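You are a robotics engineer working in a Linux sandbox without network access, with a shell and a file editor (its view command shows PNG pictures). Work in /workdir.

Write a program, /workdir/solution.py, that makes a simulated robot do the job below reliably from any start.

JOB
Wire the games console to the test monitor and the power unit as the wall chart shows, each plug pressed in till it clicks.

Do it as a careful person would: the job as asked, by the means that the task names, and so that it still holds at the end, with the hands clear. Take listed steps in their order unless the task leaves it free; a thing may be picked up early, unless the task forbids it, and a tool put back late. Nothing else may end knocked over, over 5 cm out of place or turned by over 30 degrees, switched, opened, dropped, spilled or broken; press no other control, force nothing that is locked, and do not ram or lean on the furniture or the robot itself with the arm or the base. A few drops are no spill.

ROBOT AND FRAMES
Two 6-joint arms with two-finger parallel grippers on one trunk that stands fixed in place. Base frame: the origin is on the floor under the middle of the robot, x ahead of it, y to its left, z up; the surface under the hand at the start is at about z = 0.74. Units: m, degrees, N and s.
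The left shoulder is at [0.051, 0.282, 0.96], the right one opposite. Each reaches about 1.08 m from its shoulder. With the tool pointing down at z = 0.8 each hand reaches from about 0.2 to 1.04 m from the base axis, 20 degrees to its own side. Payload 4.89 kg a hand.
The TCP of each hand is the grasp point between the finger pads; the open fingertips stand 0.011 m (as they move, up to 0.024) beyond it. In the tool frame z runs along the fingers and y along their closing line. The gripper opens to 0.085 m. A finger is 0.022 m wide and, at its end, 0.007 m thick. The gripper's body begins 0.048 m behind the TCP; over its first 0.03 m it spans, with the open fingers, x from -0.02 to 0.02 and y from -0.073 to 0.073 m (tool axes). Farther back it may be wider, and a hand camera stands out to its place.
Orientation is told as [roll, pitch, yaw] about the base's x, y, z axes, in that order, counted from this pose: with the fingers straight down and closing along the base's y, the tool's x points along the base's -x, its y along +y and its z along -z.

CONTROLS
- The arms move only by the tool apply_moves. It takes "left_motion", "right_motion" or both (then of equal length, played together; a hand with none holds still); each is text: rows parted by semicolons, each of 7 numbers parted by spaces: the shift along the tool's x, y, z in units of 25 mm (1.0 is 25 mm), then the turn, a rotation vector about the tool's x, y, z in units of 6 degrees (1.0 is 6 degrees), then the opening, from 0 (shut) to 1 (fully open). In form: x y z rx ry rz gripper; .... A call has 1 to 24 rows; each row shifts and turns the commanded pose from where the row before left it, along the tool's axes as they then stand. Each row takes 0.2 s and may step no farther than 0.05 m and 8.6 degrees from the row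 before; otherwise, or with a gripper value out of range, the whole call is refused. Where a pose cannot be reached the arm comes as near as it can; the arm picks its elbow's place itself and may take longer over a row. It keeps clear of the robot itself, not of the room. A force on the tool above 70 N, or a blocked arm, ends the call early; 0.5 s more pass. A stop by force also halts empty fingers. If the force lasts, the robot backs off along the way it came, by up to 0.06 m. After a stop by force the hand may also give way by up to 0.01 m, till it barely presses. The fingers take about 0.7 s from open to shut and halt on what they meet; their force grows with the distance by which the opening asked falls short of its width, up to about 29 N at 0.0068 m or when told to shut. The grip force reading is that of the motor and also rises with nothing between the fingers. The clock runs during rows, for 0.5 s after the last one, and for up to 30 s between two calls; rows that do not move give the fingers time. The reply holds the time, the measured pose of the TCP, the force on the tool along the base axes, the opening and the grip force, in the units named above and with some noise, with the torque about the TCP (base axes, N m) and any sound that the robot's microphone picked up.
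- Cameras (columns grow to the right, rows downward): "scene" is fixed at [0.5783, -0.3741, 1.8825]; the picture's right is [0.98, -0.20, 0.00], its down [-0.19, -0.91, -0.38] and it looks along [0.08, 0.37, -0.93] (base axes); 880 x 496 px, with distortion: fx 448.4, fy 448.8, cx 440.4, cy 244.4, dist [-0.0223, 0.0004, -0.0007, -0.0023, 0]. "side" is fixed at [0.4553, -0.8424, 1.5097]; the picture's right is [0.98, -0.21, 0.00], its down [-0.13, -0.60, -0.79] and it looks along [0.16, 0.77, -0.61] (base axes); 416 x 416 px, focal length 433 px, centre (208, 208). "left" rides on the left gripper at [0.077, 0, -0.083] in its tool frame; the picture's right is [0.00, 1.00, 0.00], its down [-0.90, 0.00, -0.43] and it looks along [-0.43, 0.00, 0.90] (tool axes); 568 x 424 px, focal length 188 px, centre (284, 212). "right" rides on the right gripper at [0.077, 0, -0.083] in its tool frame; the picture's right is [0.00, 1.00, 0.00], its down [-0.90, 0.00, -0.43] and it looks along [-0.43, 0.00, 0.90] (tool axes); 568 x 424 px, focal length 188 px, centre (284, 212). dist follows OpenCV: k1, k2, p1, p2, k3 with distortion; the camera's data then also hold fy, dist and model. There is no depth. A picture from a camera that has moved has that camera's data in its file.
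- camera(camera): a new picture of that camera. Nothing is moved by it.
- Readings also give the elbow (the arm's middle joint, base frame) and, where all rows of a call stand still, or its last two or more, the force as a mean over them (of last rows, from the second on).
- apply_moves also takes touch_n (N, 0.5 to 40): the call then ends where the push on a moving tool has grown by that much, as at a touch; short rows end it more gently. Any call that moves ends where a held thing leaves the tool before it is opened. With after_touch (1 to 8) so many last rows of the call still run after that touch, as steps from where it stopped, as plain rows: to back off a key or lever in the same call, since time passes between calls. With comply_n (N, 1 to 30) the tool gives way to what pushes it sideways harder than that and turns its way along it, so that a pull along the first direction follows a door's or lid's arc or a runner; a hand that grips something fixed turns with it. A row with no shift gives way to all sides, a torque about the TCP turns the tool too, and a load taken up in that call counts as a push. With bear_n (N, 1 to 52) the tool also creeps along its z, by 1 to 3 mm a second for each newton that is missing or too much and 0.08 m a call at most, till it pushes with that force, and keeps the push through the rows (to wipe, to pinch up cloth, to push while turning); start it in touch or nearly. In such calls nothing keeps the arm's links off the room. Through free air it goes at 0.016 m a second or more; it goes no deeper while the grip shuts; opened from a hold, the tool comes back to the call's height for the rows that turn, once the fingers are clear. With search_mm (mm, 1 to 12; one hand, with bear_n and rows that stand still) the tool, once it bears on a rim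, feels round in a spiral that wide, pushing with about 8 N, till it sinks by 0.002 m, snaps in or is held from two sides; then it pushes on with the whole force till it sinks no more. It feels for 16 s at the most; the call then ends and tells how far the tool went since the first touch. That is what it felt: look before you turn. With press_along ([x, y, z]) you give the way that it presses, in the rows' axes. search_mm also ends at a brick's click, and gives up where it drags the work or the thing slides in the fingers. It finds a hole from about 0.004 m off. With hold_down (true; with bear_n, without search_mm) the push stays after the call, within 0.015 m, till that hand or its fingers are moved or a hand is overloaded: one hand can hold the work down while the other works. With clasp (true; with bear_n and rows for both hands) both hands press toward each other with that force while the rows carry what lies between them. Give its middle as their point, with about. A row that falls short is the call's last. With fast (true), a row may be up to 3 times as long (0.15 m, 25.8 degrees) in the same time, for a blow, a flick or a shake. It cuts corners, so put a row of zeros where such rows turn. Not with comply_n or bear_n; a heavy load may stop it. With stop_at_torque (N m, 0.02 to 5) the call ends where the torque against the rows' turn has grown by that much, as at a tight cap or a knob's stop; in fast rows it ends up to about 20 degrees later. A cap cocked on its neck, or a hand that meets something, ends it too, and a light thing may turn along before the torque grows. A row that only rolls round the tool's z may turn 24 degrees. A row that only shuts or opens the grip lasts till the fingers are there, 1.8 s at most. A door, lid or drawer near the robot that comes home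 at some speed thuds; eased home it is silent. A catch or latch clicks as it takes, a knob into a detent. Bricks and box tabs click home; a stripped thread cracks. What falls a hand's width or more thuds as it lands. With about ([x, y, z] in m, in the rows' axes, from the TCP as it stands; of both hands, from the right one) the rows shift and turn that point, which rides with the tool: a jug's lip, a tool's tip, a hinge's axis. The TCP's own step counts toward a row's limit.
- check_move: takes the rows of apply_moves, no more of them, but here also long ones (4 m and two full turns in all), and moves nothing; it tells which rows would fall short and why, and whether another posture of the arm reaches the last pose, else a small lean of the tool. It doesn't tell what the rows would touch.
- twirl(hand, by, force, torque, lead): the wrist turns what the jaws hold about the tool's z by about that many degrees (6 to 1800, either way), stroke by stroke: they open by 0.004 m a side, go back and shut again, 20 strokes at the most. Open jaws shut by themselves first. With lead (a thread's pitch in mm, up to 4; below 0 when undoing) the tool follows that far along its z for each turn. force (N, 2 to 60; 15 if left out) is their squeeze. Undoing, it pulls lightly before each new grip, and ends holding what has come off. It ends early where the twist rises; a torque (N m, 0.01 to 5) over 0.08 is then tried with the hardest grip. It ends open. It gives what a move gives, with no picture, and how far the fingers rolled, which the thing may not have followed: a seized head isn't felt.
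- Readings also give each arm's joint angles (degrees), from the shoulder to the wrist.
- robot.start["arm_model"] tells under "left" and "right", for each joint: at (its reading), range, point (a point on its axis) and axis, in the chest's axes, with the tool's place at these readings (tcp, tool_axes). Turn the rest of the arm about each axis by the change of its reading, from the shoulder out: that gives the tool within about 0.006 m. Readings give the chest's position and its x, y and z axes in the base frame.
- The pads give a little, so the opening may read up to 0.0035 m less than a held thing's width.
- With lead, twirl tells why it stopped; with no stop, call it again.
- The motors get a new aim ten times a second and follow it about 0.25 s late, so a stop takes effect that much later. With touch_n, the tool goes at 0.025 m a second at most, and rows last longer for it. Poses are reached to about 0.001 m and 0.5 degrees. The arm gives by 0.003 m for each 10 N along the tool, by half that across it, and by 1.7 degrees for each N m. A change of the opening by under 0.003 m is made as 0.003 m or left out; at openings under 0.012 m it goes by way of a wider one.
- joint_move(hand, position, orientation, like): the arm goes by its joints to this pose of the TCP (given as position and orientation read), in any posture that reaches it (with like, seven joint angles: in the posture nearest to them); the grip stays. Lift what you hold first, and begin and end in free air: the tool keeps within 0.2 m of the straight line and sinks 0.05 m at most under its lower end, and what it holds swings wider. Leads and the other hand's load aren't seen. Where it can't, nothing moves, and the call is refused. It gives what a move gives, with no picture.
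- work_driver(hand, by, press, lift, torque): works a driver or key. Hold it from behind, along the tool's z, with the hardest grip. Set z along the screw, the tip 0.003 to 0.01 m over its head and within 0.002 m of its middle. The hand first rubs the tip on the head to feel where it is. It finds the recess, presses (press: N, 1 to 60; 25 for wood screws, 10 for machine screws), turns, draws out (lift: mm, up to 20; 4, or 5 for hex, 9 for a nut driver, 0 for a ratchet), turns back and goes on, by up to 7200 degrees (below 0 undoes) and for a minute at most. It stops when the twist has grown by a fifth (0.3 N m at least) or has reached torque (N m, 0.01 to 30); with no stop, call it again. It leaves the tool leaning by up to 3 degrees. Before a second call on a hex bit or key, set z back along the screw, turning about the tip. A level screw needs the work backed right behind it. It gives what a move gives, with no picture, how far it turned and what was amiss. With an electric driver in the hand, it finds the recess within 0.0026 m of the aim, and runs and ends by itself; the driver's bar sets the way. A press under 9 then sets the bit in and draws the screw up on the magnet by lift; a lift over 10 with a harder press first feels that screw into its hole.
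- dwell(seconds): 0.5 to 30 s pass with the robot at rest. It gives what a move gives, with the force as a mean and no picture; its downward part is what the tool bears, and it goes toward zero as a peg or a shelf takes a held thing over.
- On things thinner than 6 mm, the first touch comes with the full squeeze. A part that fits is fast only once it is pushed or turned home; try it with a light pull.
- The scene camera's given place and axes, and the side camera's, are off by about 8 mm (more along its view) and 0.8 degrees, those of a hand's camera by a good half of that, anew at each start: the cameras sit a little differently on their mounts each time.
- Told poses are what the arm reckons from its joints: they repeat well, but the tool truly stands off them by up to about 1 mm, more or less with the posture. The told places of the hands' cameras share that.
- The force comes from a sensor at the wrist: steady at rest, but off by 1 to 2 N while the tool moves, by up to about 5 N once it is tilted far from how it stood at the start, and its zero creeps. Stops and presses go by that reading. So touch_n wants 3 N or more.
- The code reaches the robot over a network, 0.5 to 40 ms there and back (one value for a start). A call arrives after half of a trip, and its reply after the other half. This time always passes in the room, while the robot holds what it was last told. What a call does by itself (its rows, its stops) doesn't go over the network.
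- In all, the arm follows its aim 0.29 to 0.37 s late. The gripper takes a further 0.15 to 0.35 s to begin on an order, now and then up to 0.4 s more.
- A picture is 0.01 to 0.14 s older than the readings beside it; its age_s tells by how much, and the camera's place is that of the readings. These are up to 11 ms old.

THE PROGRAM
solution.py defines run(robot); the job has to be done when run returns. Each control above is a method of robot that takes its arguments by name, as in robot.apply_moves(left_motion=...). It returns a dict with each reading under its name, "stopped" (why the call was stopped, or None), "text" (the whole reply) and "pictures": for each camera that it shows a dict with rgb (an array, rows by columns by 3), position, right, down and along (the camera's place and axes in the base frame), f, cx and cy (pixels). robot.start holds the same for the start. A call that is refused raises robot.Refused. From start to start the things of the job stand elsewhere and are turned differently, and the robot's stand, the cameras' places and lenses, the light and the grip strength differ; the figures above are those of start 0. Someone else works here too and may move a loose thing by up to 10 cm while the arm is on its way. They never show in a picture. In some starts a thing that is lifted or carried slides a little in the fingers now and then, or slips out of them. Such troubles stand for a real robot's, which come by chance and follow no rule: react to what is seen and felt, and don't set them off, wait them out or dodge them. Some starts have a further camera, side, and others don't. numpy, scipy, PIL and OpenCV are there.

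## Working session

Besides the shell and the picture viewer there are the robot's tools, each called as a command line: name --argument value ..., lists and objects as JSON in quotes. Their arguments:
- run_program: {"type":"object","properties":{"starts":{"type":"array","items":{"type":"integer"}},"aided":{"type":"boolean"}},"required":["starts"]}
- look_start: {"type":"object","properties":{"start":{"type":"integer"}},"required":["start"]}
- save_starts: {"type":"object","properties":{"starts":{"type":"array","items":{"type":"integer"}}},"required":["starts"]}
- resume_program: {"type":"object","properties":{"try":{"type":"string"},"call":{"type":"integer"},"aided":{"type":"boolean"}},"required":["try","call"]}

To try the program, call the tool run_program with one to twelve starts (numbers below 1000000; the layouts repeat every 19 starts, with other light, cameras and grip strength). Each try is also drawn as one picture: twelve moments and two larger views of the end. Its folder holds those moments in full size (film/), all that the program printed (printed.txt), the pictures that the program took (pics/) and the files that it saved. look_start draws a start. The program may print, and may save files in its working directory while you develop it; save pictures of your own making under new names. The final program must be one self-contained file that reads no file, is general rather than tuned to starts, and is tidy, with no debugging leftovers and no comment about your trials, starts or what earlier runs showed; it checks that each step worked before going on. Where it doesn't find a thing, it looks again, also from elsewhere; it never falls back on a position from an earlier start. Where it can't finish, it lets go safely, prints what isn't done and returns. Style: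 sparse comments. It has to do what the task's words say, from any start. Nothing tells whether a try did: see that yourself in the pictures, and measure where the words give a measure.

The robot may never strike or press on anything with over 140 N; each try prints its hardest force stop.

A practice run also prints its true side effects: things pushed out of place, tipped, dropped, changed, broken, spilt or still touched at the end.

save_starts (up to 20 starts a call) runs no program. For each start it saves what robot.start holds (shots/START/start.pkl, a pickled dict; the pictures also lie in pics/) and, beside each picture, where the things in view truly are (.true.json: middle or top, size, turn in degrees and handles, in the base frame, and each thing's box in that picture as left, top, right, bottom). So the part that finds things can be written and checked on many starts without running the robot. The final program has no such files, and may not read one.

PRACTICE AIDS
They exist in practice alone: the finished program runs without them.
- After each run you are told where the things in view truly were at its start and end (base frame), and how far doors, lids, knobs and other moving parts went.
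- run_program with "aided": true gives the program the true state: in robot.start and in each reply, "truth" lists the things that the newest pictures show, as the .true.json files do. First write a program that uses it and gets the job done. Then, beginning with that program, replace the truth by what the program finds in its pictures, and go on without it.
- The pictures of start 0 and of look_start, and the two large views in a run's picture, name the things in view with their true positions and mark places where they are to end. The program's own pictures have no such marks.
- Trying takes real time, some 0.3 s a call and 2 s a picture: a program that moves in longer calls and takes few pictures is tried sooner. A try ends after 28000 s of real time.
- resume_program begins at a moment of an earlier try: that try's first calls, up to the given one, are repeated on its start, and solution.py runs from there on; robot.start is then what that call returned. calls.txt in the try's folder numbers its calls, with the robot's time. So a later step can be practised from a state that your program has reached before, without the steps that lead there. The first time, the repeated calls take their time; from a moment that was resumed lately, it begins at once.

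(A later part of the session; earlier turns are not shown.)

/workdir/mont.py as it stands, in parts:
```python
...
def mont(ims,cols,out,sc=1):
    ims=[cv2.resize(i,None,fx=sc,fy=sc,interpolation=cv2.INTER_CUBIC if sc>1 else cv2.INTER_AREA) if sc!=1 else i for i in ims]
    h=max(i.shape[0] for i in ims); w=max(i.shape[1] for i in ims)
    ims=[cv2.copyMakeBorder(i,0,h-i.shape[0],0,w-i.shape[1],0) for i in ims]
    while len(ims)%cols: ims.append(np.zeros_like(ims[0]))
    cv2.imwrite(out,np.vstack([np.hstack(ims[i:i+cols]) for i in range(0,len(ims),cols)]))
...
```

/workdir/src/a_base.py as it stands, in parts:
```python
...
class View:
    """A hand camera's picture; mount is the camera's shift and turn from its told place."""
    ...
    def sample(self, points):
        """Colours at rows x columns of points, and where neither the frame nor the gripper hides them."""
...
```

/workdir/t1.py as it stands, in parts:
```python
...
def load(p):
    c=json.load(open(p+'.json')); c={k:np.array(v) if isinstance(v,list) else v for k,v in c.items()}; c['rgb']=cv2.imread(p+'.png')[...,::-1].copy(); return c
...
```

```bash
cd /workdir && ls && cat src/a_base.py src/b_units.py
```

```text
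dev.py
mont.py
pics
runs
shots
solution.py
src
start0
t1.py
t2.py
t3.py
t4.py
t5.py
t6.py
t7.py
v
import cv2
import numpy as np
from scipy import ndimage, optimize
from scipy.spatial.transform import Rotation

HANDS = ("left", "right")
SIDE = {"left": 1.0, "right": -1.0}
UP = np.array([0.0, 0.0, 1.0])
DOWNWARD = np.diag([-1.0, 1.0, -1.0])
FULL_WIDTH = 0.085
TIP = 0.024
LENS = np.array([0.077, 0.0, -0.083])
LENS_TILT = 25.5
# The picture row where the open gripper may begin, by the distance from the middle column.
GRIPPER_OUTLINE = ([0, 48, 50, 110, 140, 205, 284], [335, 335, 228, 228, 280, 295, 380])


def heading(yaw):
    return np.array([np.cos(np.radians(yaw)), np.sin(np.radians(yaw)), 0.0])


def wrap(angle):
    return (angle + 180.0) % 360.0 - 180.0


def axes(angles):
    return Rotation.from_euler("xyz", angles, degrees=True).as_matrix() @ DOWNWARD


class Arm:
    """One hand: keeps the commanded pose (position; roll, pitch, yaw) and turns goals into rows."""

    def __init__(self, robot, name):
        self.robot, self.name = robot, name
        self.reply = robot.start
        self.position, self.angles = self.measured()
        self.opening = FULL_WIDTH
        self.mount = np.zeros(6)

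    def reading(self, key):
        return np.array(self.reply[f"{self.name}_{key}"], float)

    def measured(self):
        return self.reading("position"), self.reading("orientation")

    def rows(self, position, angles, step):
        shift, turn = position - self.position, angles - self.angles
        count = int(max(1, np.ceil(np.linalg.norm(shift) / step), np.ceil(np.linalg.norm(turn) / 7.5)))
        rows = []
        for i in range(count):
            before, after = (axes(self.angles + turn * k / count) for k in (i, i + 1))
            spin = Rotation.from_matrix(before.T @ after).as_rotvec(degrees=True)
            rows.append([*(before.T @ shift / count / 0.025), *(spin / 6), self.opening / FULL_WIDTH])
        return rows

    def send(self, rows, **options):
        text = ";".join(" ".join(f"{v:.5f}" for v in row) for row in rows)
        self.reply = self.robot.apply_moves(**{f"{self.name}_motion": text}, **options)
        return self.reply["stopped"]

    def move(self, position, angles=None, step=0.04, opening=None, **options):
        """Goes in a straight line; true if the goal was reached."""
        position = np.array(position, float)
        angles = self.angles if angles is None else np.array(angles, float)
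        if opening is not None:
            self.opening = opening
        rows = self.rows(position, angles, step)
        for first in range(0, len(rows), 24):
            if self.send(rows[first:first + 24], **options):
                break
        at, turned = self.measured()
        turned[2] = angles[2] + wrap(turned[2] - angles[2])
        off = np.linalg.norm(at - position) > 0.004 or np.abs(turned - angles).max() > 2.5
        if self.reply["stopped"] or off:
            self.position, self.angles = at, turned
            return False
        self.position, self.angles = position, angles
        return True

    def grip(self, opening):
        self.opening = opening
        self.send([[0, 0, 0, 0, 0, 0, opening / FULL_WIDTH]])
        return float(self.reading("width"))

    def rest(self):
        self.reply = self.robot.dwell(seconds=0.5)

    def look(self):
        self.rest()
        return View(self.robot.camera(camera=self.name)["pictures"][self.name], self.mount)

    def aim(self, lens, angles):
        """Puts the hand's camera at a place."""
        return self.move(lens - axes(angles) @ LENS, angles)

    def face(self, target, back, up, spin=0.0, yaw=0.0):
        """Looks at a target from behind and above, the camera rolled by spin, the target clear of the fingers."""
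        slope = np.degrees(np.arctan2(back, up))
        turn = (Rotation.from_euler("ZYZ", [yaw, -slope, spin], degrees=True)
                * Rotation.from_euler("y", LENS_TILT - 15, degrees=True))
        return self.aim(target - back * heading(yaw) + up * UP, turn.as_euler("xyz", degrees=True))


class View:
    """A hand camera's picture; mount is the camera's shift and turn from its told place."""

    def __init__(self, picture, mount):
        self.picture = picture
        self.rgb = picture["rgb"]
        told = np.array([picture["right"], picture["down"], picture["along"]], float).T
        self.axes = told @ Rotation.from_rotvec(mount[3:]).as_matrix()
        self.position = np.array(picture["position"], float) + told @ mount[:3]
        self.f, self.centre = picture["f"], np.array([picture["cx"], picture["cy"]])

    def project(self, points):
        local = (points - self.position) @ self.axes
        return self.centre + self.f * local[..., :2] / np.maximum(local[..., 2:], 1e-4)

    def sample(self, points):
        """Colours at rows x columns of points, and where neither the frame nor the gripper hides them."""
        px = self.project(points).astype(np.float32)
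        u, v = px[..., 0], px[..., 1]
        colours = cv2.remap(self.rgb.astype(np.float32), u, v, cv2.INTER_LINEAR, borderMode=cv2.BORDER_REPLICATE)
        gripper = np.interp(np.abs(u - self.centre[0]), *GRIPPER_OUTLINE)
        seen = (u > 1) & (u < self.rgb.shape[1] - 2) & (v > 1) & (v < gripper)
        return colours, seen


TABLE = 0.74
SOCKET_HEIGHT = 0.038
RINGS = {"yellow": (200, 165, 30), "white": (205, 205, 200), "red": (170, 40, 38), "grey": (115, 118, 125)}
HOLE_RADIUS = {"yellow": 0.0045, "white": 0.0045, "red": 0.0045, "grey": 0.003}
RING_RADIUS = 0.01
# Per unit: width, panel colour, and the sockets (label, colour, place from the middle to the right).
UNITS = {
    "console": (0.26, (170, 166, 155), [("VIDEO", "yellow", -0.093), ("L", "white", -0.051),
                                        ("R", "red", -0.009), ("9 V", "grey", 0.0918)]),
    "monitor": (0.22, (52, 53, 55), [("VIDEO", "yellow", -0.078), ("L", "white", -0.036),
                                     ("R", "red", 0.006), ("12 V", "grey", 0.076)]),
    "power unit": (0.15, (40, 80, 115), [("9 V", "grey", -0.036), ("12 V", "grey", 0.036)]),
}


def normalised(rows):
    rows = rows - rows.mean(-1, keepdims=True)
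    return rows / np.sqrt((rows ** 2).sum(-1, keepdims=True) + 25.0 * rows.shape[-1])


def socket_pattern():
    """Sample places round a socket's middle (across, up) and their kinds: hole, ring, panel."""
    def circle(radius, degrees):
        return [(radius * np.cos(a), radius * np.sin(a)) for a in np.radians(degrees)]
    hole, ring = circle(0.001, range(0, 360, 120)), circle(0.007, range(0, 360, 45))
    panel = circle(0.015, (-30, 0, 25, 155, 180, 210)) + circle(0.022, (-15, 10, 170, 195))
    return np.array(hole + ring + panel), np.repeat([0, 1, 2], [len(hole), len(ring), len(panel)])


def search_units(view, names, height, low, high, cell=0.002):
    """Best (score, front middle, yaw) of each unit between two corners, by its row of sockets."""
    xs, ys = np.arange(low[0], high[0], cell), np.arange(low[1], high[1], cell)
    grid = np.stack([*np.meshgrid(xs, ys, indexing="ij"), np.full((len(xs), len(ys)), height)], -1)
    places, kinds = socket_pattern()
    samples = [view.sample(grid + (0, -across, up)) for across, up in places]
    seen = np.all([s[1] for s in samples], 0)
    colours = normalised(np.concatenate([s[0] for s in samples], -1))
    found = {}
    for name in names:
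        _, panel, sockets = UNITS[name]
        maps = {}
        for colour in {s[1] for s in sockets}:
            model = np.array([(25, 25, 25), RINGS[colour], panel], np.float32)[kinds]
            maps[colour] = ndimage.maximum_filter(colours @ normalised(model.ravel()) * seen, (3, 1))
        best = (-1.0, None, None)
        for yaw in np.arange(-30, 31, 2.0):
            total = sum(ndimage.shift(maps[colour], np.round(-place * heading(yaw - 90)[:2] / cell), order=0)
                        for _, colour, place in sockets) / len(sockets)
            peak = np.unravel_index(np.argmax(total), total.shape)
            if total[peak] > best[0]:
                best = (float(total[peak]), grid[peak].copy(), yaw)
        found[name] = best
    return found


def find_socket(view, guess, yaw, panel, colour, reach, cell=0.0005):
    """The pixel of a socket's middle near a guess, or None."""
    half, slack = int(0.0125 / cell), int(reach / cell)
    steps = np.arange(-half - slack, half + slack + 1) * cell
    across = heading(yaw - 90)
    patch, seen = view.sample(guess + steps[None, :, None] * across - steps[:, None, None] * UP)
    inner = steps[slack:-slack]
    radius = np.hypot(inner[:, None], inner[None, :])
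    kinds = (radius > HOLE_RADIUS[colour]).astype(int) + (radius > RING_RADIUS)
    model = np.array([(25, 25, 25), RINGS[colour], panel], np.float32)[kinds]
    pixel = np.linalg.norm(guess - view.position) / view.f
    model = cv2.GaussianBlur(model, (0, 0), 0.7 * pixel / cell)
    mask = np.repeat((radius < 0.0125)[..., None], 3, -1).astype(np.float32)
    score = np.nan_to_num(cv2.matchTemplate(patch, model, cv2.TM_CCOEFF_NORMED, mask=mask), posinf=0)
    row, column = np.unravel_index(np.argmax(score), score.shape)
    if score[row, column] < 0.75 or min(row, column) < 1 or max(row, column) >= 2 * slack:
        return None
    if not seen[row:row + len(inner), column:column + len(inner)].all():
        return None
    down, right = row - slack + vertex(score[row - 1:row + 2, column]), column - slack + vertex(score[row, column - 1:column + 2])
    return view.project(guess + right * cell * across - down * cell * UP)


def vertex(three):
    return 0.5 * (three[0] - three[2]) / min(three[0] - 2 * three[1] + three[2], -1e-9)


class Unit:
    """A box on the bench: the middle of its front at socket height, and the way its plugs go in."""

    def __init__(self, name, front, yaw):
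        self.name, self.front, self.yaw = name, np.array(front, float), float(yaw)
        self.width, self.panel, sockets = UNITS[name]
        self.sockets = {label: (colour, place) for label, colour, place in sockets}

    def socket(self, label):
        return self.front + self.sockets[label][1] * heading(self.yaw - 90)

    def sightings(self, view, reach, labels=None):
        found = {label: find_socket(view, self.socket(label), self.yaw, self.panel, self.sockets[label][0], reach)
                 for label in labels or self.sockets}
        return {label: pixel for label, pixel in found.items() if pixel is not None}

    def sought(self, view, reach):
        """This unit as found afresh within reach of its known place, or None."""
        corner = np.array([reach + 0.05, reach + self.width / 2, 0])
        score, front, yaw = search_units(view, [self.name], self.front[2], self.front - corner, self.front + corner)[self.name]
        return Unit(self.name, front, yaw) if score > 0.7 else None


def adjust(units, sightings):
    """Fits a camera's mount and the units' poses to sightings (picture, unit's name, label, pixel)."""
    names = sorted({s[1] for s in sightings})

    def unpack(values):
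        return {name: Unit(name, [*pose[:2], values[6]], pose[2] * 100) for name, pose in zip(names, values[7:].reshape(-1, 3))}

    def residuals(values):
        fitted = unpack(values)
        views = {id(p): View(p, values[:6]) for p in {id(s[0]): s[0] for s in sightings}.values()}
        errors = [views[id(p)].project(fitted[name].socket(label)) - pixel for p, name, label, pixel in sightings]
        return np.concatenate([*errors, values[:3] / 0.02, values[3:6] / 0.04])

    start = np.concatenate([np.zeros(6), [units[names[0]].front[2]],
                            *[[*units[name].front[:2], units[name].yaw / 100] for name in names]])
    fit = optimize.least_squares(residuals, start, loss="soft_l1", f_scale=0.4, x_scale=0.01)
    adjust.last = fit, sightings
    return fit.x[:6], unpack(fit.x), float(np.median(np.abs(fit.fun[:-6])))


def calibrate(units, pictures):
    """A camera's mount, the units' poses and the misfit in pixels, from several pictures of the sockets."""
    mount, units, misfit = np.zeros(6), dict(units), np.inf
    for reach in (0.018, 0.005):
        sightings = [(picture, name, label, pixel) for picture in pictures for name, unit in units.items()
                     if np.linalg.norm(unit.front - picture["position"]) < 0.45
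                     for label, pixel in unit.sightings(View(picture, mount), reach).items()]
        if len({id(s[0]) for s in sightings}) < 4 or len(sightings) < 14:
            return mount, units, np.inf
        mount, fitted, misfit = adjust(units, sightings)
        units.update(fitted)
    return mount, units, misfit
```

```bash
cd /workdir && cat src/run_collect2.py dev.py mont.py t4.py; ls src runs; python3 t4.py runs/011_start9 runs/011_start15
```

```text
import pickle
def park(a): a.move([0.45,-0.07+SIDE[a.name]*0.55,1.0],[0,0,0],opening=FULL_WIDTH)
def run(robot):
    arms={h:Arm(robot,h) for h in HANDS}
    best={}
    for a in arms.values(): a.aim(np.array([0.42,-0.07+SIDE[a.name]*0.2,1.0]),[0,-42,0])
    for a in arms.values():
        for k,v in search_units(a.look(),UNITS,TABLE+SOCKET_HEIGHT,(0.55,-0.75),(1.1,0.55)).items():
            if k not in best or v[0]>best[k][0]: best[k]=v
    units={k:Unit(k,v[1],v[2]) for k,v in best.items()}
    log={'truth':{},'top':[],'close':[],'plugs':[t for t in robot.start['truth'] if 'plug' in t['name']]}
    def snap(a):
        a.rest(); r=robot.camera(camera=a.name)
        for t in r.get('truth',[]):
            if 'plug' not in t['name'] and 'lead' not in t['name']: log['truth'].setdefault(t['name'],[]).append((t['centre'],t['yaw']))
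        return r['pictures'][a.name]
    for h,other,names in (('left','right',('console','monitor')),('right','left',('monitor','power unit'))):
        a=arms[h]; park(arms[other])
        T=np.mean([units[n].front for n in names],0)
        P=[]
        for back,up,spin,yaw in ((0.28,0.12,0,0),(0.21,0.14,45,30),(0.11,0.17,0,0),(0.21,0.14,-45,-30)):
            a.face(T,back,up,spin,yaw); P.append(snap(a))
        a.mount,fit,res=calibrate(units,P)
        units.update({n:fit[n] for n in names})
        log[h]=(a.mount,{n:(fit[n].front,fit[n].yaw) for n in names},res)
        mid=units['monitor'].front
        a.aim(np.array([mid[0]-0.10,mid[1]+SIDE[h]*0.22,1.04]),[0,15,0]); log['top'].append((h,snap(a)))
        for t in log['plugs']:
            c=np.array(t['centre'])
            if (c[1]-mid[1])*SIDE[h]>0 and t['name'][0] in 'gw':
                yaw=wrap(t['yaw']+90); yaw=yaw if yaw*SIDE[h]>0 else wrap(yaw+180)
                a.move(c+0.02*heading(yaw)+0.1*UP,[0,0,yaw]); log['close'].append((h,snap(a),t))
        a.move(a.position+0.08*UP)
    pickle.dump(log,open('log.pkl','wb'))
import json,cv2,glob,numpy as np,os,sys,time
from mont import mont
for f in sorted(glob.glob('/workdir/src/[a-z]_*.py')): exec(compile(open(f).read(),f,'exec'))
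def pic(p):
    p=p[:-4] if p.endswith('.png') else p
    c=json.load(open(p+'.json')); c['rgb']=cv2.imread(p+'.png')[...,::-1].copy(); return c
def view(p,m=None): return View(pic(p),np.zeros(6) if m is None else np.array(m))
import cv2,sys,numpy as np,glob
def mont(ims,cols,out,sc=1):
    ims=[cv2.resize(i,None,fx=sc,fy=sc,interpolation=cv2.INTER_CUBIC if sc>1 else cv2.INTER_AREA) if sc!=1 else i for i in ims]
    h=max(i.shape[0] for i in ims); w=max(i.shape[1] for i in ims)
    ims=[cv2.copyMakeBorder(i,0,h-i.shape[0],0,w-i.shape[1],0) for i in ims]
    while len(ims)%cols: ims.append(np.zeros_like(ims[0]))
    cv2.imwrite(out,np.vstack([np.hstack(ims[i:i+cols]) for i in range(0,len(ims),cols)]))
if __name__=='__main__':
    cols=int(sys.argv[1]); sc=float(sys.argv[2]); fs=sys.argv[3:]
    ims=[]
    for f in fs:
        im=cv2.imread(f); cv2.putText(im,f.split('/')[-1][:-4],(3,14),0,0.5,(0,255,255),1); ims.append(im)
    mont(ims,cols,'v/a.png',sc)
from dev import *
import pickle
np.set_printoptions(precision=1,suppress=True,linewidth=200)
N={'console':'games console','monitor':'test monitor','power unit':'power unit'}
for d in sys.argv[1:]:
    log=pickle.load(open(d+'/log.pkl','rb')); o=d[5:]
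    for h in HANDS:
        m,f,res=log[h]; o+=' | %s %.2f'%(h[0],res)
        for n,(p,y) in f.items():
            o+=' %s %.3f z%.1f'%(n[0],p[0]+0.105,p[2]*1000-778)
            if N[n] in log['truth']:
                c,yaw=log['truth'][N[n]][0]; o+=str((p-(np.array(c)-0.105*heading(yaw+90)))[:2]*1000)
    print(o)
runs:
002_start0
003_start0
004_start0
004_start1
004_start17
004_start8
005_start1
006_start1
007_start17
007_start8
009_start2
009_start4
010_start1
011_start12
011_start14
011_start15
011_start18
011_start5
011_start6
011_start7
011_start9

src:
a_base.py
b_units.py
run_collect1.py
run_collect2.py
run_x.py
011_start9 | l 0.08 c 0.963 z0.6[ 0.2 -1.6] m 0.977 z0.6[-0.6 -2.3] | r 0.05 m 0.977 z-0.2[-0.7 -1.2] p 0.969 z-0.2[-1.   0.2]
011_start15 | l 0.11 c 0.927 z0.5[-0.1 -1.2] m 0.942 z0.5[-0.5 -1.1] | r 0.07 m 0.942 z-0.5[-0.6 -1. ] p 0.918 z-0.5[-0.8 -0.8]
```

```bash
cd /workdir && sed -i "s/t\['centre'\],t\['yaw'\]))/t.get('centre'),t.get('yaw')))/" src/run_collect2.py && cat src/a_base.py src/b_units.py src/run_collect2.py > solution.py && python3 - <<'E'
import pickle
log=pickle.load(open('runs/011_start9/log.pkl','rb'))
for t in log['plugs']: print(t)
print(log['top'][0][1].keys())
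import pickle
s=pickle.load(open('shots/9/start.pkl','rb')); print(s.keys())
E
ls runs/011_start9/pics shots/9 shots/9/pics; python3 mont.py 2 1 runs/011_start9/pics/*_left.png >/dev/null; ls runs/011_start9/pics/*.png | wc -l
```

```text
{'name': 'yellow phono plug', 'centre': [0.816, 0.2, 0.746], 'size': [0.012, 0.012, 0.035], 'yaw': -179.0, 'tilt': 90, 'foot_top_z': [0.74, 0.752]}
{'name': 'yellow phono plug', 'centre': [0.823, -0.321, 0.746], 'size': [0.012, 0.012, 0.035], 'yaw': -179.0, 'tilt': 90, 'foot_top_z': [0.74, 0.752]}
{'name': 'white phono plug', 'centre': [0.693, 0.234, 0.746], 'size': [0.012, 0.012, 0.035], 'yaw': -178.0, 'tilt': 90, 'foot_top_z': [0.74, 0.752]}
{'name': 'white phono plug', 'centre': [0.715, -0.286, 0.746], 'size': [0.012, 0.012, 0.035], 'yaw': -177.0, 'tilt': 88, 'foot_top_z': [0.74, 0.752]}
{'name': 'red phono plug', 'centre': [0.654, 0.209, 0.746], 'size': [0.012, 0.012, 0.035], 'yaw': 174.0, 'tilt': 90, 'foot_top_z': [0.74, 0.752]}
{'name': 'red phono plug', 'centre': [0.603, -0.31, 0.746], 'size': [0.012, 0.012, 0.035], 'yaw': 174.0, 'tilt': 90, 'foot_top_z': [0.74, 0.752]}
{'name': 'grey supply plug', 'centre': [0.767, 0.128, 0.746], 'size': [0.012, 0.012, 0.036], 'yaw': 173.0, 'tilt': 90, 'foot_top_z': [0.74, 0.752]}
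{'name': 'grey supply plug', 'centre': [0.701, -0.391, 0.746], 'size': [0.012, 0.012, 0.036], 'yaw': 173.0, 'tilt': 90, 'foot_top_z': [0.74, 0.752]}
{'name': 'grey supply plug', 'centre': [0.583, 0.12, 0.746], 'size': [0.012, 0.012, 0.036], 'yaw': -180.0, 'tilt': 90, 'foot_top_z': [0.74, 0.752]}
{'name': 'grey supply plug', 'centre': [0.584, -0.403, 0.746], 'size': [0.012, 0.012, 0.036], 'yaw': -180.0, 'tilt': 90, 'foot_top_z': [0.74, 0.752]}
dict_keys(['position', 'right', 'down', 'along', 'f', 'cx', 'cy', 'age_s', 'rgb'])
dict_keys(['stopped', 'text', 'clock', 'left_position', 'left_orientation', 'left_ft_force', 'left_torque', 'left_width', 'left_grip_force', 'left_joint angles', 'left_elbow', 'right_position', 'right_orientation', 'right_ft_force', 'right_torque', 'right_width', 'right_grip_force', 'right_joint angles', 'right_elbow', 'chest position', 'chest axes', 'pictures', 'arm_model'])
runs/011_start9/pics:
000_left.json
000_left.png
000_right.json
000_right.png
000_scene.json
000_scene.png
000_side.json
000_side.png
004_left.json
004_left.png
007_right.json
007_right.png
012_left.json
012_left.png
016_left.json
016_left.png
019_left.json
019_left.png
023_left.json
023_left.png
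027_left.json
027_left.png
031_left.json
031_left.png
034_left.json
034_left.png
038_left.json
038_left.png
044_right.json
044_right.png
048_right.json
048_right.png
051_right.json
051_right.png
055_right.json
055_right.png
059_right.json
059_right.png
063_right.json
063_right.png
066_right.json
066_right.png
069_right.json
069_right.png

shots/9:
pics
start.pkl

shots/9/pics:
000_left.json
000_left.png
000_left.true.json
000_right.json
000_right.png
000_right.true.json
000_scene.json
000_scene.png
000_scene.true.json
000_side.json
000_side.png
000_side.true.json
22
```

View /workdir/start0/pics/000_scene.png

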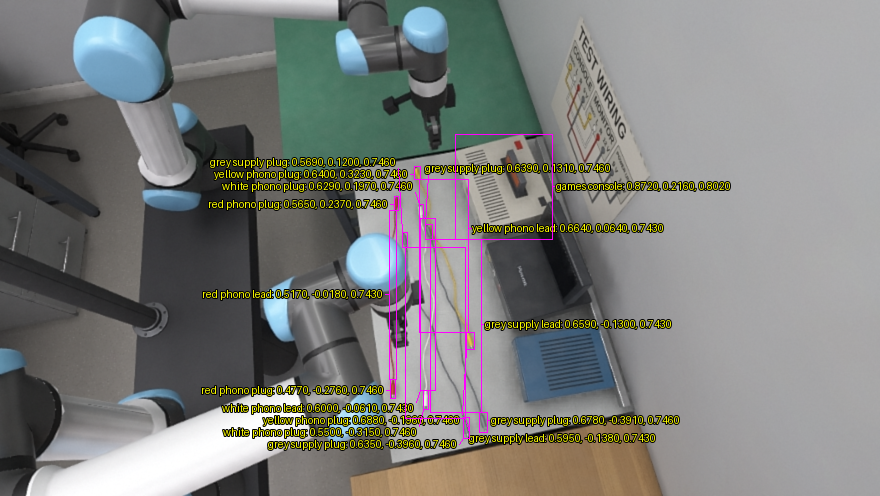

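run_program --starts '[5,6,7,12,14,18]' --aided true

```text
start 5: the program ran to its end; ended at 76 s after 58 calls; force stops 0; side effects: none; picture: runs/012_start5/film.png
truly, at the start (base frame, m): yellow phono lead middle [0.756, -0.051, 0.743]; yellow phono plug middle [0.756, 0.209, 0.746], turned -180.0 degrees; yellow phono plug middle [0.757, -0.312, 0.746], turned -180.0 degrees; white phono lead middle [0.781, 0.018, 0.743]; white phono plug middle [0.78, 0.278, 0.746], turned -180.0 degrees; white phono plug middle [0.784, -0.243, 0.746], turned -180.0 degrees; red phono lead middle [0.641, -0.015, 0.743]; red phono plug middle [0.606, 0.243, 0.746], turned -172.0 degrees; red phono plug middle [0.679, -0.273, 0.746], turned -172.0 degrees; grey supply lead middle [0.703, -0.11, 0.743]; grey supply plug middle [0.681, 0.151, 0.746], turned -175.0 degrees; grey supply plug middle [0.727, -0.37, 0.746], turned -175.0 degrees; grey supply lead middle [0.557, -0.044, 0.743]; grey supply plug middle [0.531, 0.216, 0.746], turned -174.0 degrees; grey supply plug middle [0.586, -0.303, 0.746], turned -174.0 degrees
truly, at the end (base frame, m): yellow phono lead middle [0.756, -0.051, 0.743]; yellow phono plug middle [0.756, 0.209, 0.746], turned -180.0 degrees; yellow phono plug middle [0.757, -0.312, 0.746], turned -180.0 degrees; white phono lead middle [0.781, 0.018, 0.743]; white phono plug middle [0.78, 0.278, 0.746], turned -180.0 degrees; white phono plug middle [0.784, -0.243, 0.746], turned -180.0 degrees; red phono lead middle [0.641, -0.015, 0.743]; red phono plug middle [0.606, 0.243, 0.746], turned -172.0 degrees; red phono plug middle [0.679, -0.273, 0.746], turned -172.0 degrees; grey supply lead middle [0.703,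 -0.11, 0.743]; grey supply plug middle [0.681, 0.151, 0.746], turned -175.0 degrees; grey supply plug middle [0.727, -0.37, 0.746], turned -175.0 degrees; grey supply lead middle [0.557, -0.044, 0.743]; grey supply plug middle [0.531, 0.216, 0.746], turned -174.0 degrees; grey supply plug middle [0.586, -0.303, 0.746], turned -174.0 degrees; power unit middle [0.918, -0.338, 0.773], turned -96.0 degrees

start 6: the program ran to its end; ended at 77 s after 58 calls; force stops 0; side effects: none; picture: runs/012_start6/film.png
truly, at the start (base frame, m): yellow phono lead middle [0.71, 0.095, 0.743]; yellow phono plug middle [0.707, 0.356, 0.746], turned -179.0 degrees; yellow phono plug middle [0.712, -0.165, 0.746], turned -179.0 degrees; white phono lead middle [0.588, 0.036, 0.743]; white phono plug middle [0.58, 0.296, 0.746], turned -178.0 degrees; white phono plug middle [0.596, -0.224, 0.746], turned 180.0 degrees; red phono lead middle [0.554, 0.103, 0.743]; red phono plug middle [0.539, 0.361, 0.746], turned -177.0 degrees; red phono plug middle [0.582, -0.152, 0.746], turned -164.0 degrees; grey supply lead middle [0.633, -0.051, 0.743]; grey supply plug middle [0.658, 0.209, 0.746], turned 175.0 degrees; grey supply plug middle [0.612, -0.312, 0.746], turned 175.0 degrees; grey supply lead middle [0.565, -0.013, 0.744]; grey supply plug middle [0.618, 0.226, 0.746], turned 143.0 degrees; grey supply plug middle [0.584, -0.272, 0.746], turned -177.0 degrees; power unit middle [0.87, -0.239, 0.773], turned -94.0 degrees
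truly, at the end (base frame, m): yellow phono lead middle [0.71, 0.095, 0.743]; yellow phono plug middle [0.707, 0.356, 0.746], turned -179.0 degrees; yellow phono plug middle [0.712, -0.165, 0.746], turned -179.0 degrees; white phono lead middle [0.588, 0.036, 0.743]; white phono plug middle [0.58, 0.296, 0.746], turned -178.0 degrees; white phono plug middle [0.596, -0.224, 0.746], turned 180.0 degrees; red phono lead middle [0.554, 0.103, 0.743]; red phono plug middle [0.539, 0.361, 0.746], turned -177.0 degrees; red phono plug middle [0.582, -0.152, 0.746], turned -164.0 degrees; grey supply lead middle [0.633, -0.051, 0.743]; grey supply plug middle [0.658, 0.209, 0.746], turned 175.0 degrees; grey supply plug middle [0.612, -0.312, 0.746], turned 175.0 degrees; grey supply lead middle [0.565, -0.013, 0.744]; grey supply plug middle [0.618, 0.226, 0.746], turned 143.0 degrees; grey supply plug middle [0.584, -0.272, 0.746], turned -177.0 degrees; power unit middle [0.87, -0.239, 0.773], turned -94.0 degrees

start 7: the program ran to its end; ended at 80 s after 58 calls; force stops 0; side effects: none; picture: runs/012_start7/film.png
truly, at the start (base frame, m): yellow phono lead middle [0.765, 0.063, 0.743]; yellow phono plug middle [0.743, 0.322, 0.746], turned -175.0 degrees; yellow phono plug middle [0.788, -0.197, 0.746], turned -175.0 degrees; white phono lead middle [0.658, -0.006, 0.743]; white phono plug middle [0.644, 0.254, 0.746], turned -177.0 degrees; white phono plug middle [0.674, -0.266, 0.746], turned -177.0 degrees; red phono lead middle [0.67, 0.107, 0.743]; red phono plug middle [0.704, 0.363, 0.746], turned 174.0 degrees; red phono plug middle [0.631, -0.147, 0.746], turned 176.0 degrees; grey supply lead middle [0.594, 0.06,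 0.743]; grey supply plug middle [0.639, 0.318, 0.746], turned 171.0 degrees; grey supply plug middle [0.553, -0.198, 0.746], turned 171.0 degrees; grey supply lead middle [0.723, -0.036, 0.743]; grey supply plug middle [0.691, 0.223, 0.746], turned -173.0 degrees; grey supply plug middle [0.758, -0.295, 0.746], turned -173.0 degrees
truly, at the end (base frame, m): yellow phono lead middle [0.765, 0.063, 0.743]; yellow phono plug middle [0.743, 0.322, 0.746], turned -175.0 degrees; yellow phono plug middle [0.788, -0.197, 0.746], turned -175.0 degrees; white phono lead middle [0.658, -0.006, 0.743]; white phono plug middle [0.644, 0.254, 0.746], turned -177.0 degrees; white phono plug middle [0.674, -0.266, 0.746], turned -177.0 degrees; red phono lead middle [0.67, 0.107, 0.743]; red phono plug middle [0.704, 0.363, 0.746], turned 174.0 degrees; red phono plug middle [0.631, -0.147, 0.746], turned 176.0 degrees; grey supply lead middle [0.594, 0.06, 0.743]; grey supply plug middle [0.639, 0.318, 0.746], turned 171.0 degrees; grey supply plug middle [0.553, -0.198, 0.746], turned 171.0 degrees; grey supply lead middle [0.723, -0.036, 0.743]; grey supply plug middle [0.691, 0.223, 0.746], turned -173.0 degrees; grey supply plug middle [0.758, -0.295, 0.746], turned -173.0 degrees; power unit middle [0.946, -0.241, 0.773], turned -85.0 degrees

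start 12: the program ran to its end; ended at 76 s after 58 calls; force stops 0; side effects: none; picture: runs/012_start12/film.png
truly, at the start (base frame, m): yellow phono lead middle [0.702, -0.063, 0.743]; yellow phono plug middle [0.7, 0.197, 0.746], turned -180.0 degrees; yellow phono plug middle [0.704, -0.324, 0.746], turned -180.0 degrees; white phono lead middle [0.585, -0.021, 0.744]; white phono plug middle [0.564, 0.235, 0.746], turned -179.0 degrees; white phono plug middle [0.621, -0.275, 0.746], turned -167.0 degrees; red phono lead middle [0.54, 0.0, 0.743]; red phono plug middle [0.601, 0.251, 0.746], turned 165.0 degrees; red phono plug middle [0.486, -0.254, 0.746], turned 168.0 degrees; grey supply lead middle [0.617, -0.077, 0.744]; grey supply plug middle [0.567, 0.179, 0.753], turned -163.0 degrees; grey supply plug middle [0.635, -0.336, 0.746], turned -179.0 degrees; grey supply lead middle [0.611, -0.121, 0.743]; grey supply plug middle [0.598, 0.14, 0.746], turned -172.0 degrees; grey supply plug middle [0.614, -0.381, 0.746], turned -177.0 degrees
truly, at the end (base frame, m): yellow phono lead middle [0.702, -0.063, 0.743]; yellow phono plug middle [0.7, 0.197, 0.746], turned -180.0 degrees; yellow phono plug middle [0.704, -0.324, 0.746], turned -180.0 degrees; white phono lead middle [0.585, -0.021, 0.744]; white phono plug middle [0.564, 0.235, 0.746], turned -179.0 degrees; white phono plug middle [0.621, -0.275, 0.746], turned -167.0 degrees; red phono lead middle [0.54, 0.0, 0.743]; red phono plug middle [0.601, 0.251, 0.746], turned 165.0 degrees; red phono plug middle [0.486, -0.254, 0.746], turned 168.0 degrees; grey supply lead middle [0.617, -0.077, 0.744]; grey supply plug middle [0.567, 0.179, 0.753], turned -163.0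 degrees; grey supply plug middle [0.635, -0.336, 0.746], turned -179.0 degrees; grey supply lead middle [0.611, -0.121, 0.743]; grey supply plug middle [0.598, 0.14, 0.746], turned -172.0 degrees; grey supply plug middle [0.614, -0.381, 0.746], turned -177.0 degrees; power unit middle [0.883, -0.358, 0.773], turned -94.0 degrees

start 14: the program ran to its end; ended at 75 s after 58 calls; force stops 0; side effects: none; picture: runs/012_start14/film.png
truly, at the start (base frame, m): yellow phono lead middle [0.661, 0.018, 0.743]; yellow phono plug middle [0.694, 0.275, 0.746], turned 172.0 degrees; yellow phono plug middle [0.598, -0.233, 0.746], turned 160.0 degrees; white phono lead middle [0.614, -0.052, 0.743]; white phono plug middle [0.631, 0.205, 0.746], turned 170.0 degrees; white phono plug middle [0.57, -0.305, 0.746], turned 168.0 degrees; red phono lead middle [0.567, 0.016, 0.743]; red phono plug middle [0.572, 0.274, 0.746], turned 179.0 degrees; red phono plug middle [0.53, -0.238, 0.746], turned 170.0 degrees; grey supply lead middle [0.641, -0.105, 0.743]; grey supply plug middle [0.633, 0.152, 0.746], turned 177.0 degrees; grey supply plug middle [0.635, -0.362, 0.746], turned 177.0 degrees; grey supply lead middle [0.573, -0.186, 0.743]; grey supply plug middle [0.525, 0.064, 0.746], turned 179.0 degrees; grey supply plug middle [0.632, -0.438, 0.746], turned -164.0 degrees; power unit middle [0.848, -0.333, 0.773], turned -88.0 degrees
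truly, at the end (base frame, m): yellow phono lead middle [0.661, 0.018, 0.743]; yellow phono plug middle [0.694, 0.275, 0.746], turned 172.0 degrees; yellow phono plug middle [0.598, -0.233, 0.746], turned 160.0 degrees; white phono lead middle [0.614, -0.052, 0.743]; white phono plug middle [0.631, 0.205, 0.746], turned 170.0 degrees; white phono plug middle [0.57, -0.305, 0.746], turned 168.0 degrees; red phono lead middle [0.567, 0.016, 0.743]; red phono plug middle [0.572, 0.274, 0.746], turned 179.0 degrees; red phono plug middle [0.53, -0.238, 0.746], turned 170.0 degrees; grey supply lead middle [0.641, -0.105, 0.743]; grey supply plug middle [0.633, 0.152, 0.746], turned 177.0 degrees; grey supply plug middle [0.635, -0.362, 0.746], turned 177.0 degrees; grey supply lead middle [0.573, -0.186, 0.743]; grey supply plug middle [0.525, 0.064, 0.746], turned 179.0 degrees; grey supply plug middle [0.632, -0.438, 0.746], turned -164.0 degrees; power unit middle [0.848, -0.333, 0.773], turned -88.0 degrees

start 18: the program ran to its end; ended at 78 s after 58 calls; force stops 0; side effects: none; picture: runs/012_start18/film.png
truly, at the start (base frame, m): yellow phono lead middle [0.633, 0.072, 0.743]; yellow phono plug middle [0.694, 0.324, 0.746], turned 170.0 degrees; yellow phono plug middle [0.572, -0.179, 0.746], turned 174.0 degrees; white phono lead middle [0.58, 0.034, 0.743]; white phono plug middle [0.518, 0.287, 0.746], turned -168.0 degrees; white phono plug middle [0.642, -0.219, 0.746], turned -168.0 degrees; red phono lead middle [0.527, -0.008, 0.743]; red phono plug middle [0.582, 0.245, 0.746], turned 165.0 degrees; red phono plug middle [0.485, -0.265, 0.746], turned 169.0 degrees; grey supply lead middle [0.693, -0.016, 0.743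]; grey supply plug middle [0.705, 0.245, 0.746], turned 178.0 degrees; grey supply plug middle [0.684, -0.277, 0.746], turned 178.0 degrees; grey supply lead middle [0.539, -0.07, 0.743]; grey supply plug middle [0.626, 0.175, 0.746], turned 155.0 degrees; grey supply plug middle [0.488, -0.326, 0.746], turned 169.0 degrees; games console middle [0.84, 0.206, 0.802], turned -93.0 degrees
truly, at the end (base frame, m): yellow phono lead middle [0.633, 0.072, 0.743]; yellow phono plug middle [0.694, 0.324, 0.746], turned 170.0 degrees; yellow phono plug middle [0.572, -0.179, 0.746], turned 174.0 degrees; white phono lead middle [0.58, 0.034, 0.743]; white phono plug middle [0.518, 0.287, 0.746], turned -168.0 degrees; white phono plug middle [0.642, -0.219, 0.746], turned -168.0 degrees; red phono lead middle [0.527, -0.008, 0.743]; red phono plug middle [0.582, 0.245, 0.746], turned 165.0 degrees; red phono plug middle [0.485, -0.265, 0.746], turned 169.0 degrees; grey supply lead middle [0.693, -0.016, 0.743]; grey supply plug middle [0.705, 0.245, 0.746], turned 178.0 degrees; grey supply plug middle [0.684, -0.277, 0.746], turned 178.0 degrees; grey supply lead middle [0.539, -0.07, 0.743]; grey supply plug middle [0.626, 0.175, 0.746], turned 155.0 degrees; grey supply plug middle [0.488, -0.326, 0.746], turned 169.0 degrees; power unit middle [0.841, -0.319, 0.773], turned -99.0 degrees
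```

```bash
cd /workdir && python3 t4.py runs/012_start*; cat > t8.py <<'E'
from dev import *
import pickle
ims=[]
for d in sorted(glob.glob('runs/01[12]_start*/log.pkl')):
    log=pickle.load(open(d,'rb'))
    row=[]
    for h,p in log['top']:
        v=View(p,log[h][0])
        c=0.001
        y0=p['position'][1]
        xs=np.arange(0.90,0.45,-c); ys=np.arange(y0+0.24,y0-0.24,-c)
        g=np.stack([*np.meshgrid(xs,ys,indexing='ij'),np.full((len(xs),len(ys)),0.746)],-1)
        col,seen=v.sample(g); col[~seen]=0
        im=col[...,::-1].astype(np.uint8).copy(); cv2.putText(im,d[9:-8]+h,(3,14),0,0.5,(0,255,255),1)
        ims.append(im)
mont(ims[:8],4,'v/a.png'); mont(ims[8:16],4,'v/b.png')
E
python3 t8.py
```

```text
012_start12 | l 0.10 c 0.877 z-0.0[0.1 0.5] m 0.870 z-0.0[0.3 0.6] | r 0.06 m 0.869 z-1.5[-0.1 -0.1] p 0.883 z-1.5[-0.1 -0.5]
012_start14 | l inf c 0.879 z0.0[ 4.7 11.3] m 0.911 z0.0 | r 0.07 m 0.904 z-0.0 p 0.848 z-0.0[0.4 0.4]
012_start18 | l 0.05 c 0.841 z0.4[ 1.3 -1.6] m 0.840 z0.4[0.2 0.4] | r 0.08 m 0.840 z-0.9[-0.1 -0.5] p 0.842 z-0.9[-0.2 -1.1]
012_start5 | l 0.05 c 0.954 z0.0[-0.7 -1.1] m 0.919 z0.0[-0.4 -1.1] | r 0.05 m 0.919 z-0.1[-0.4  0. ] p 0.918 z-0.1[-0.8  0.3]
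012_start6 | l 0.09 c 0.873 z0.3[-0.4 -0.5] m 0.889 z0.3[-0.3 -0.1] | r 0.07 m 0.889 z-1.8[-0.5  0.2] p 0.869 z-1.8[-0.9  0.5]
012_start7 | l 0.06 c 0.933 z-0.4[-0.  -1.6] m 0.946 z-0.4[-0.7 -0.6] | r 0.05 m 0.945 z-0.7[-1.6 -0.1] p 0.945 z-0.7[-1.7 -0.3]
```

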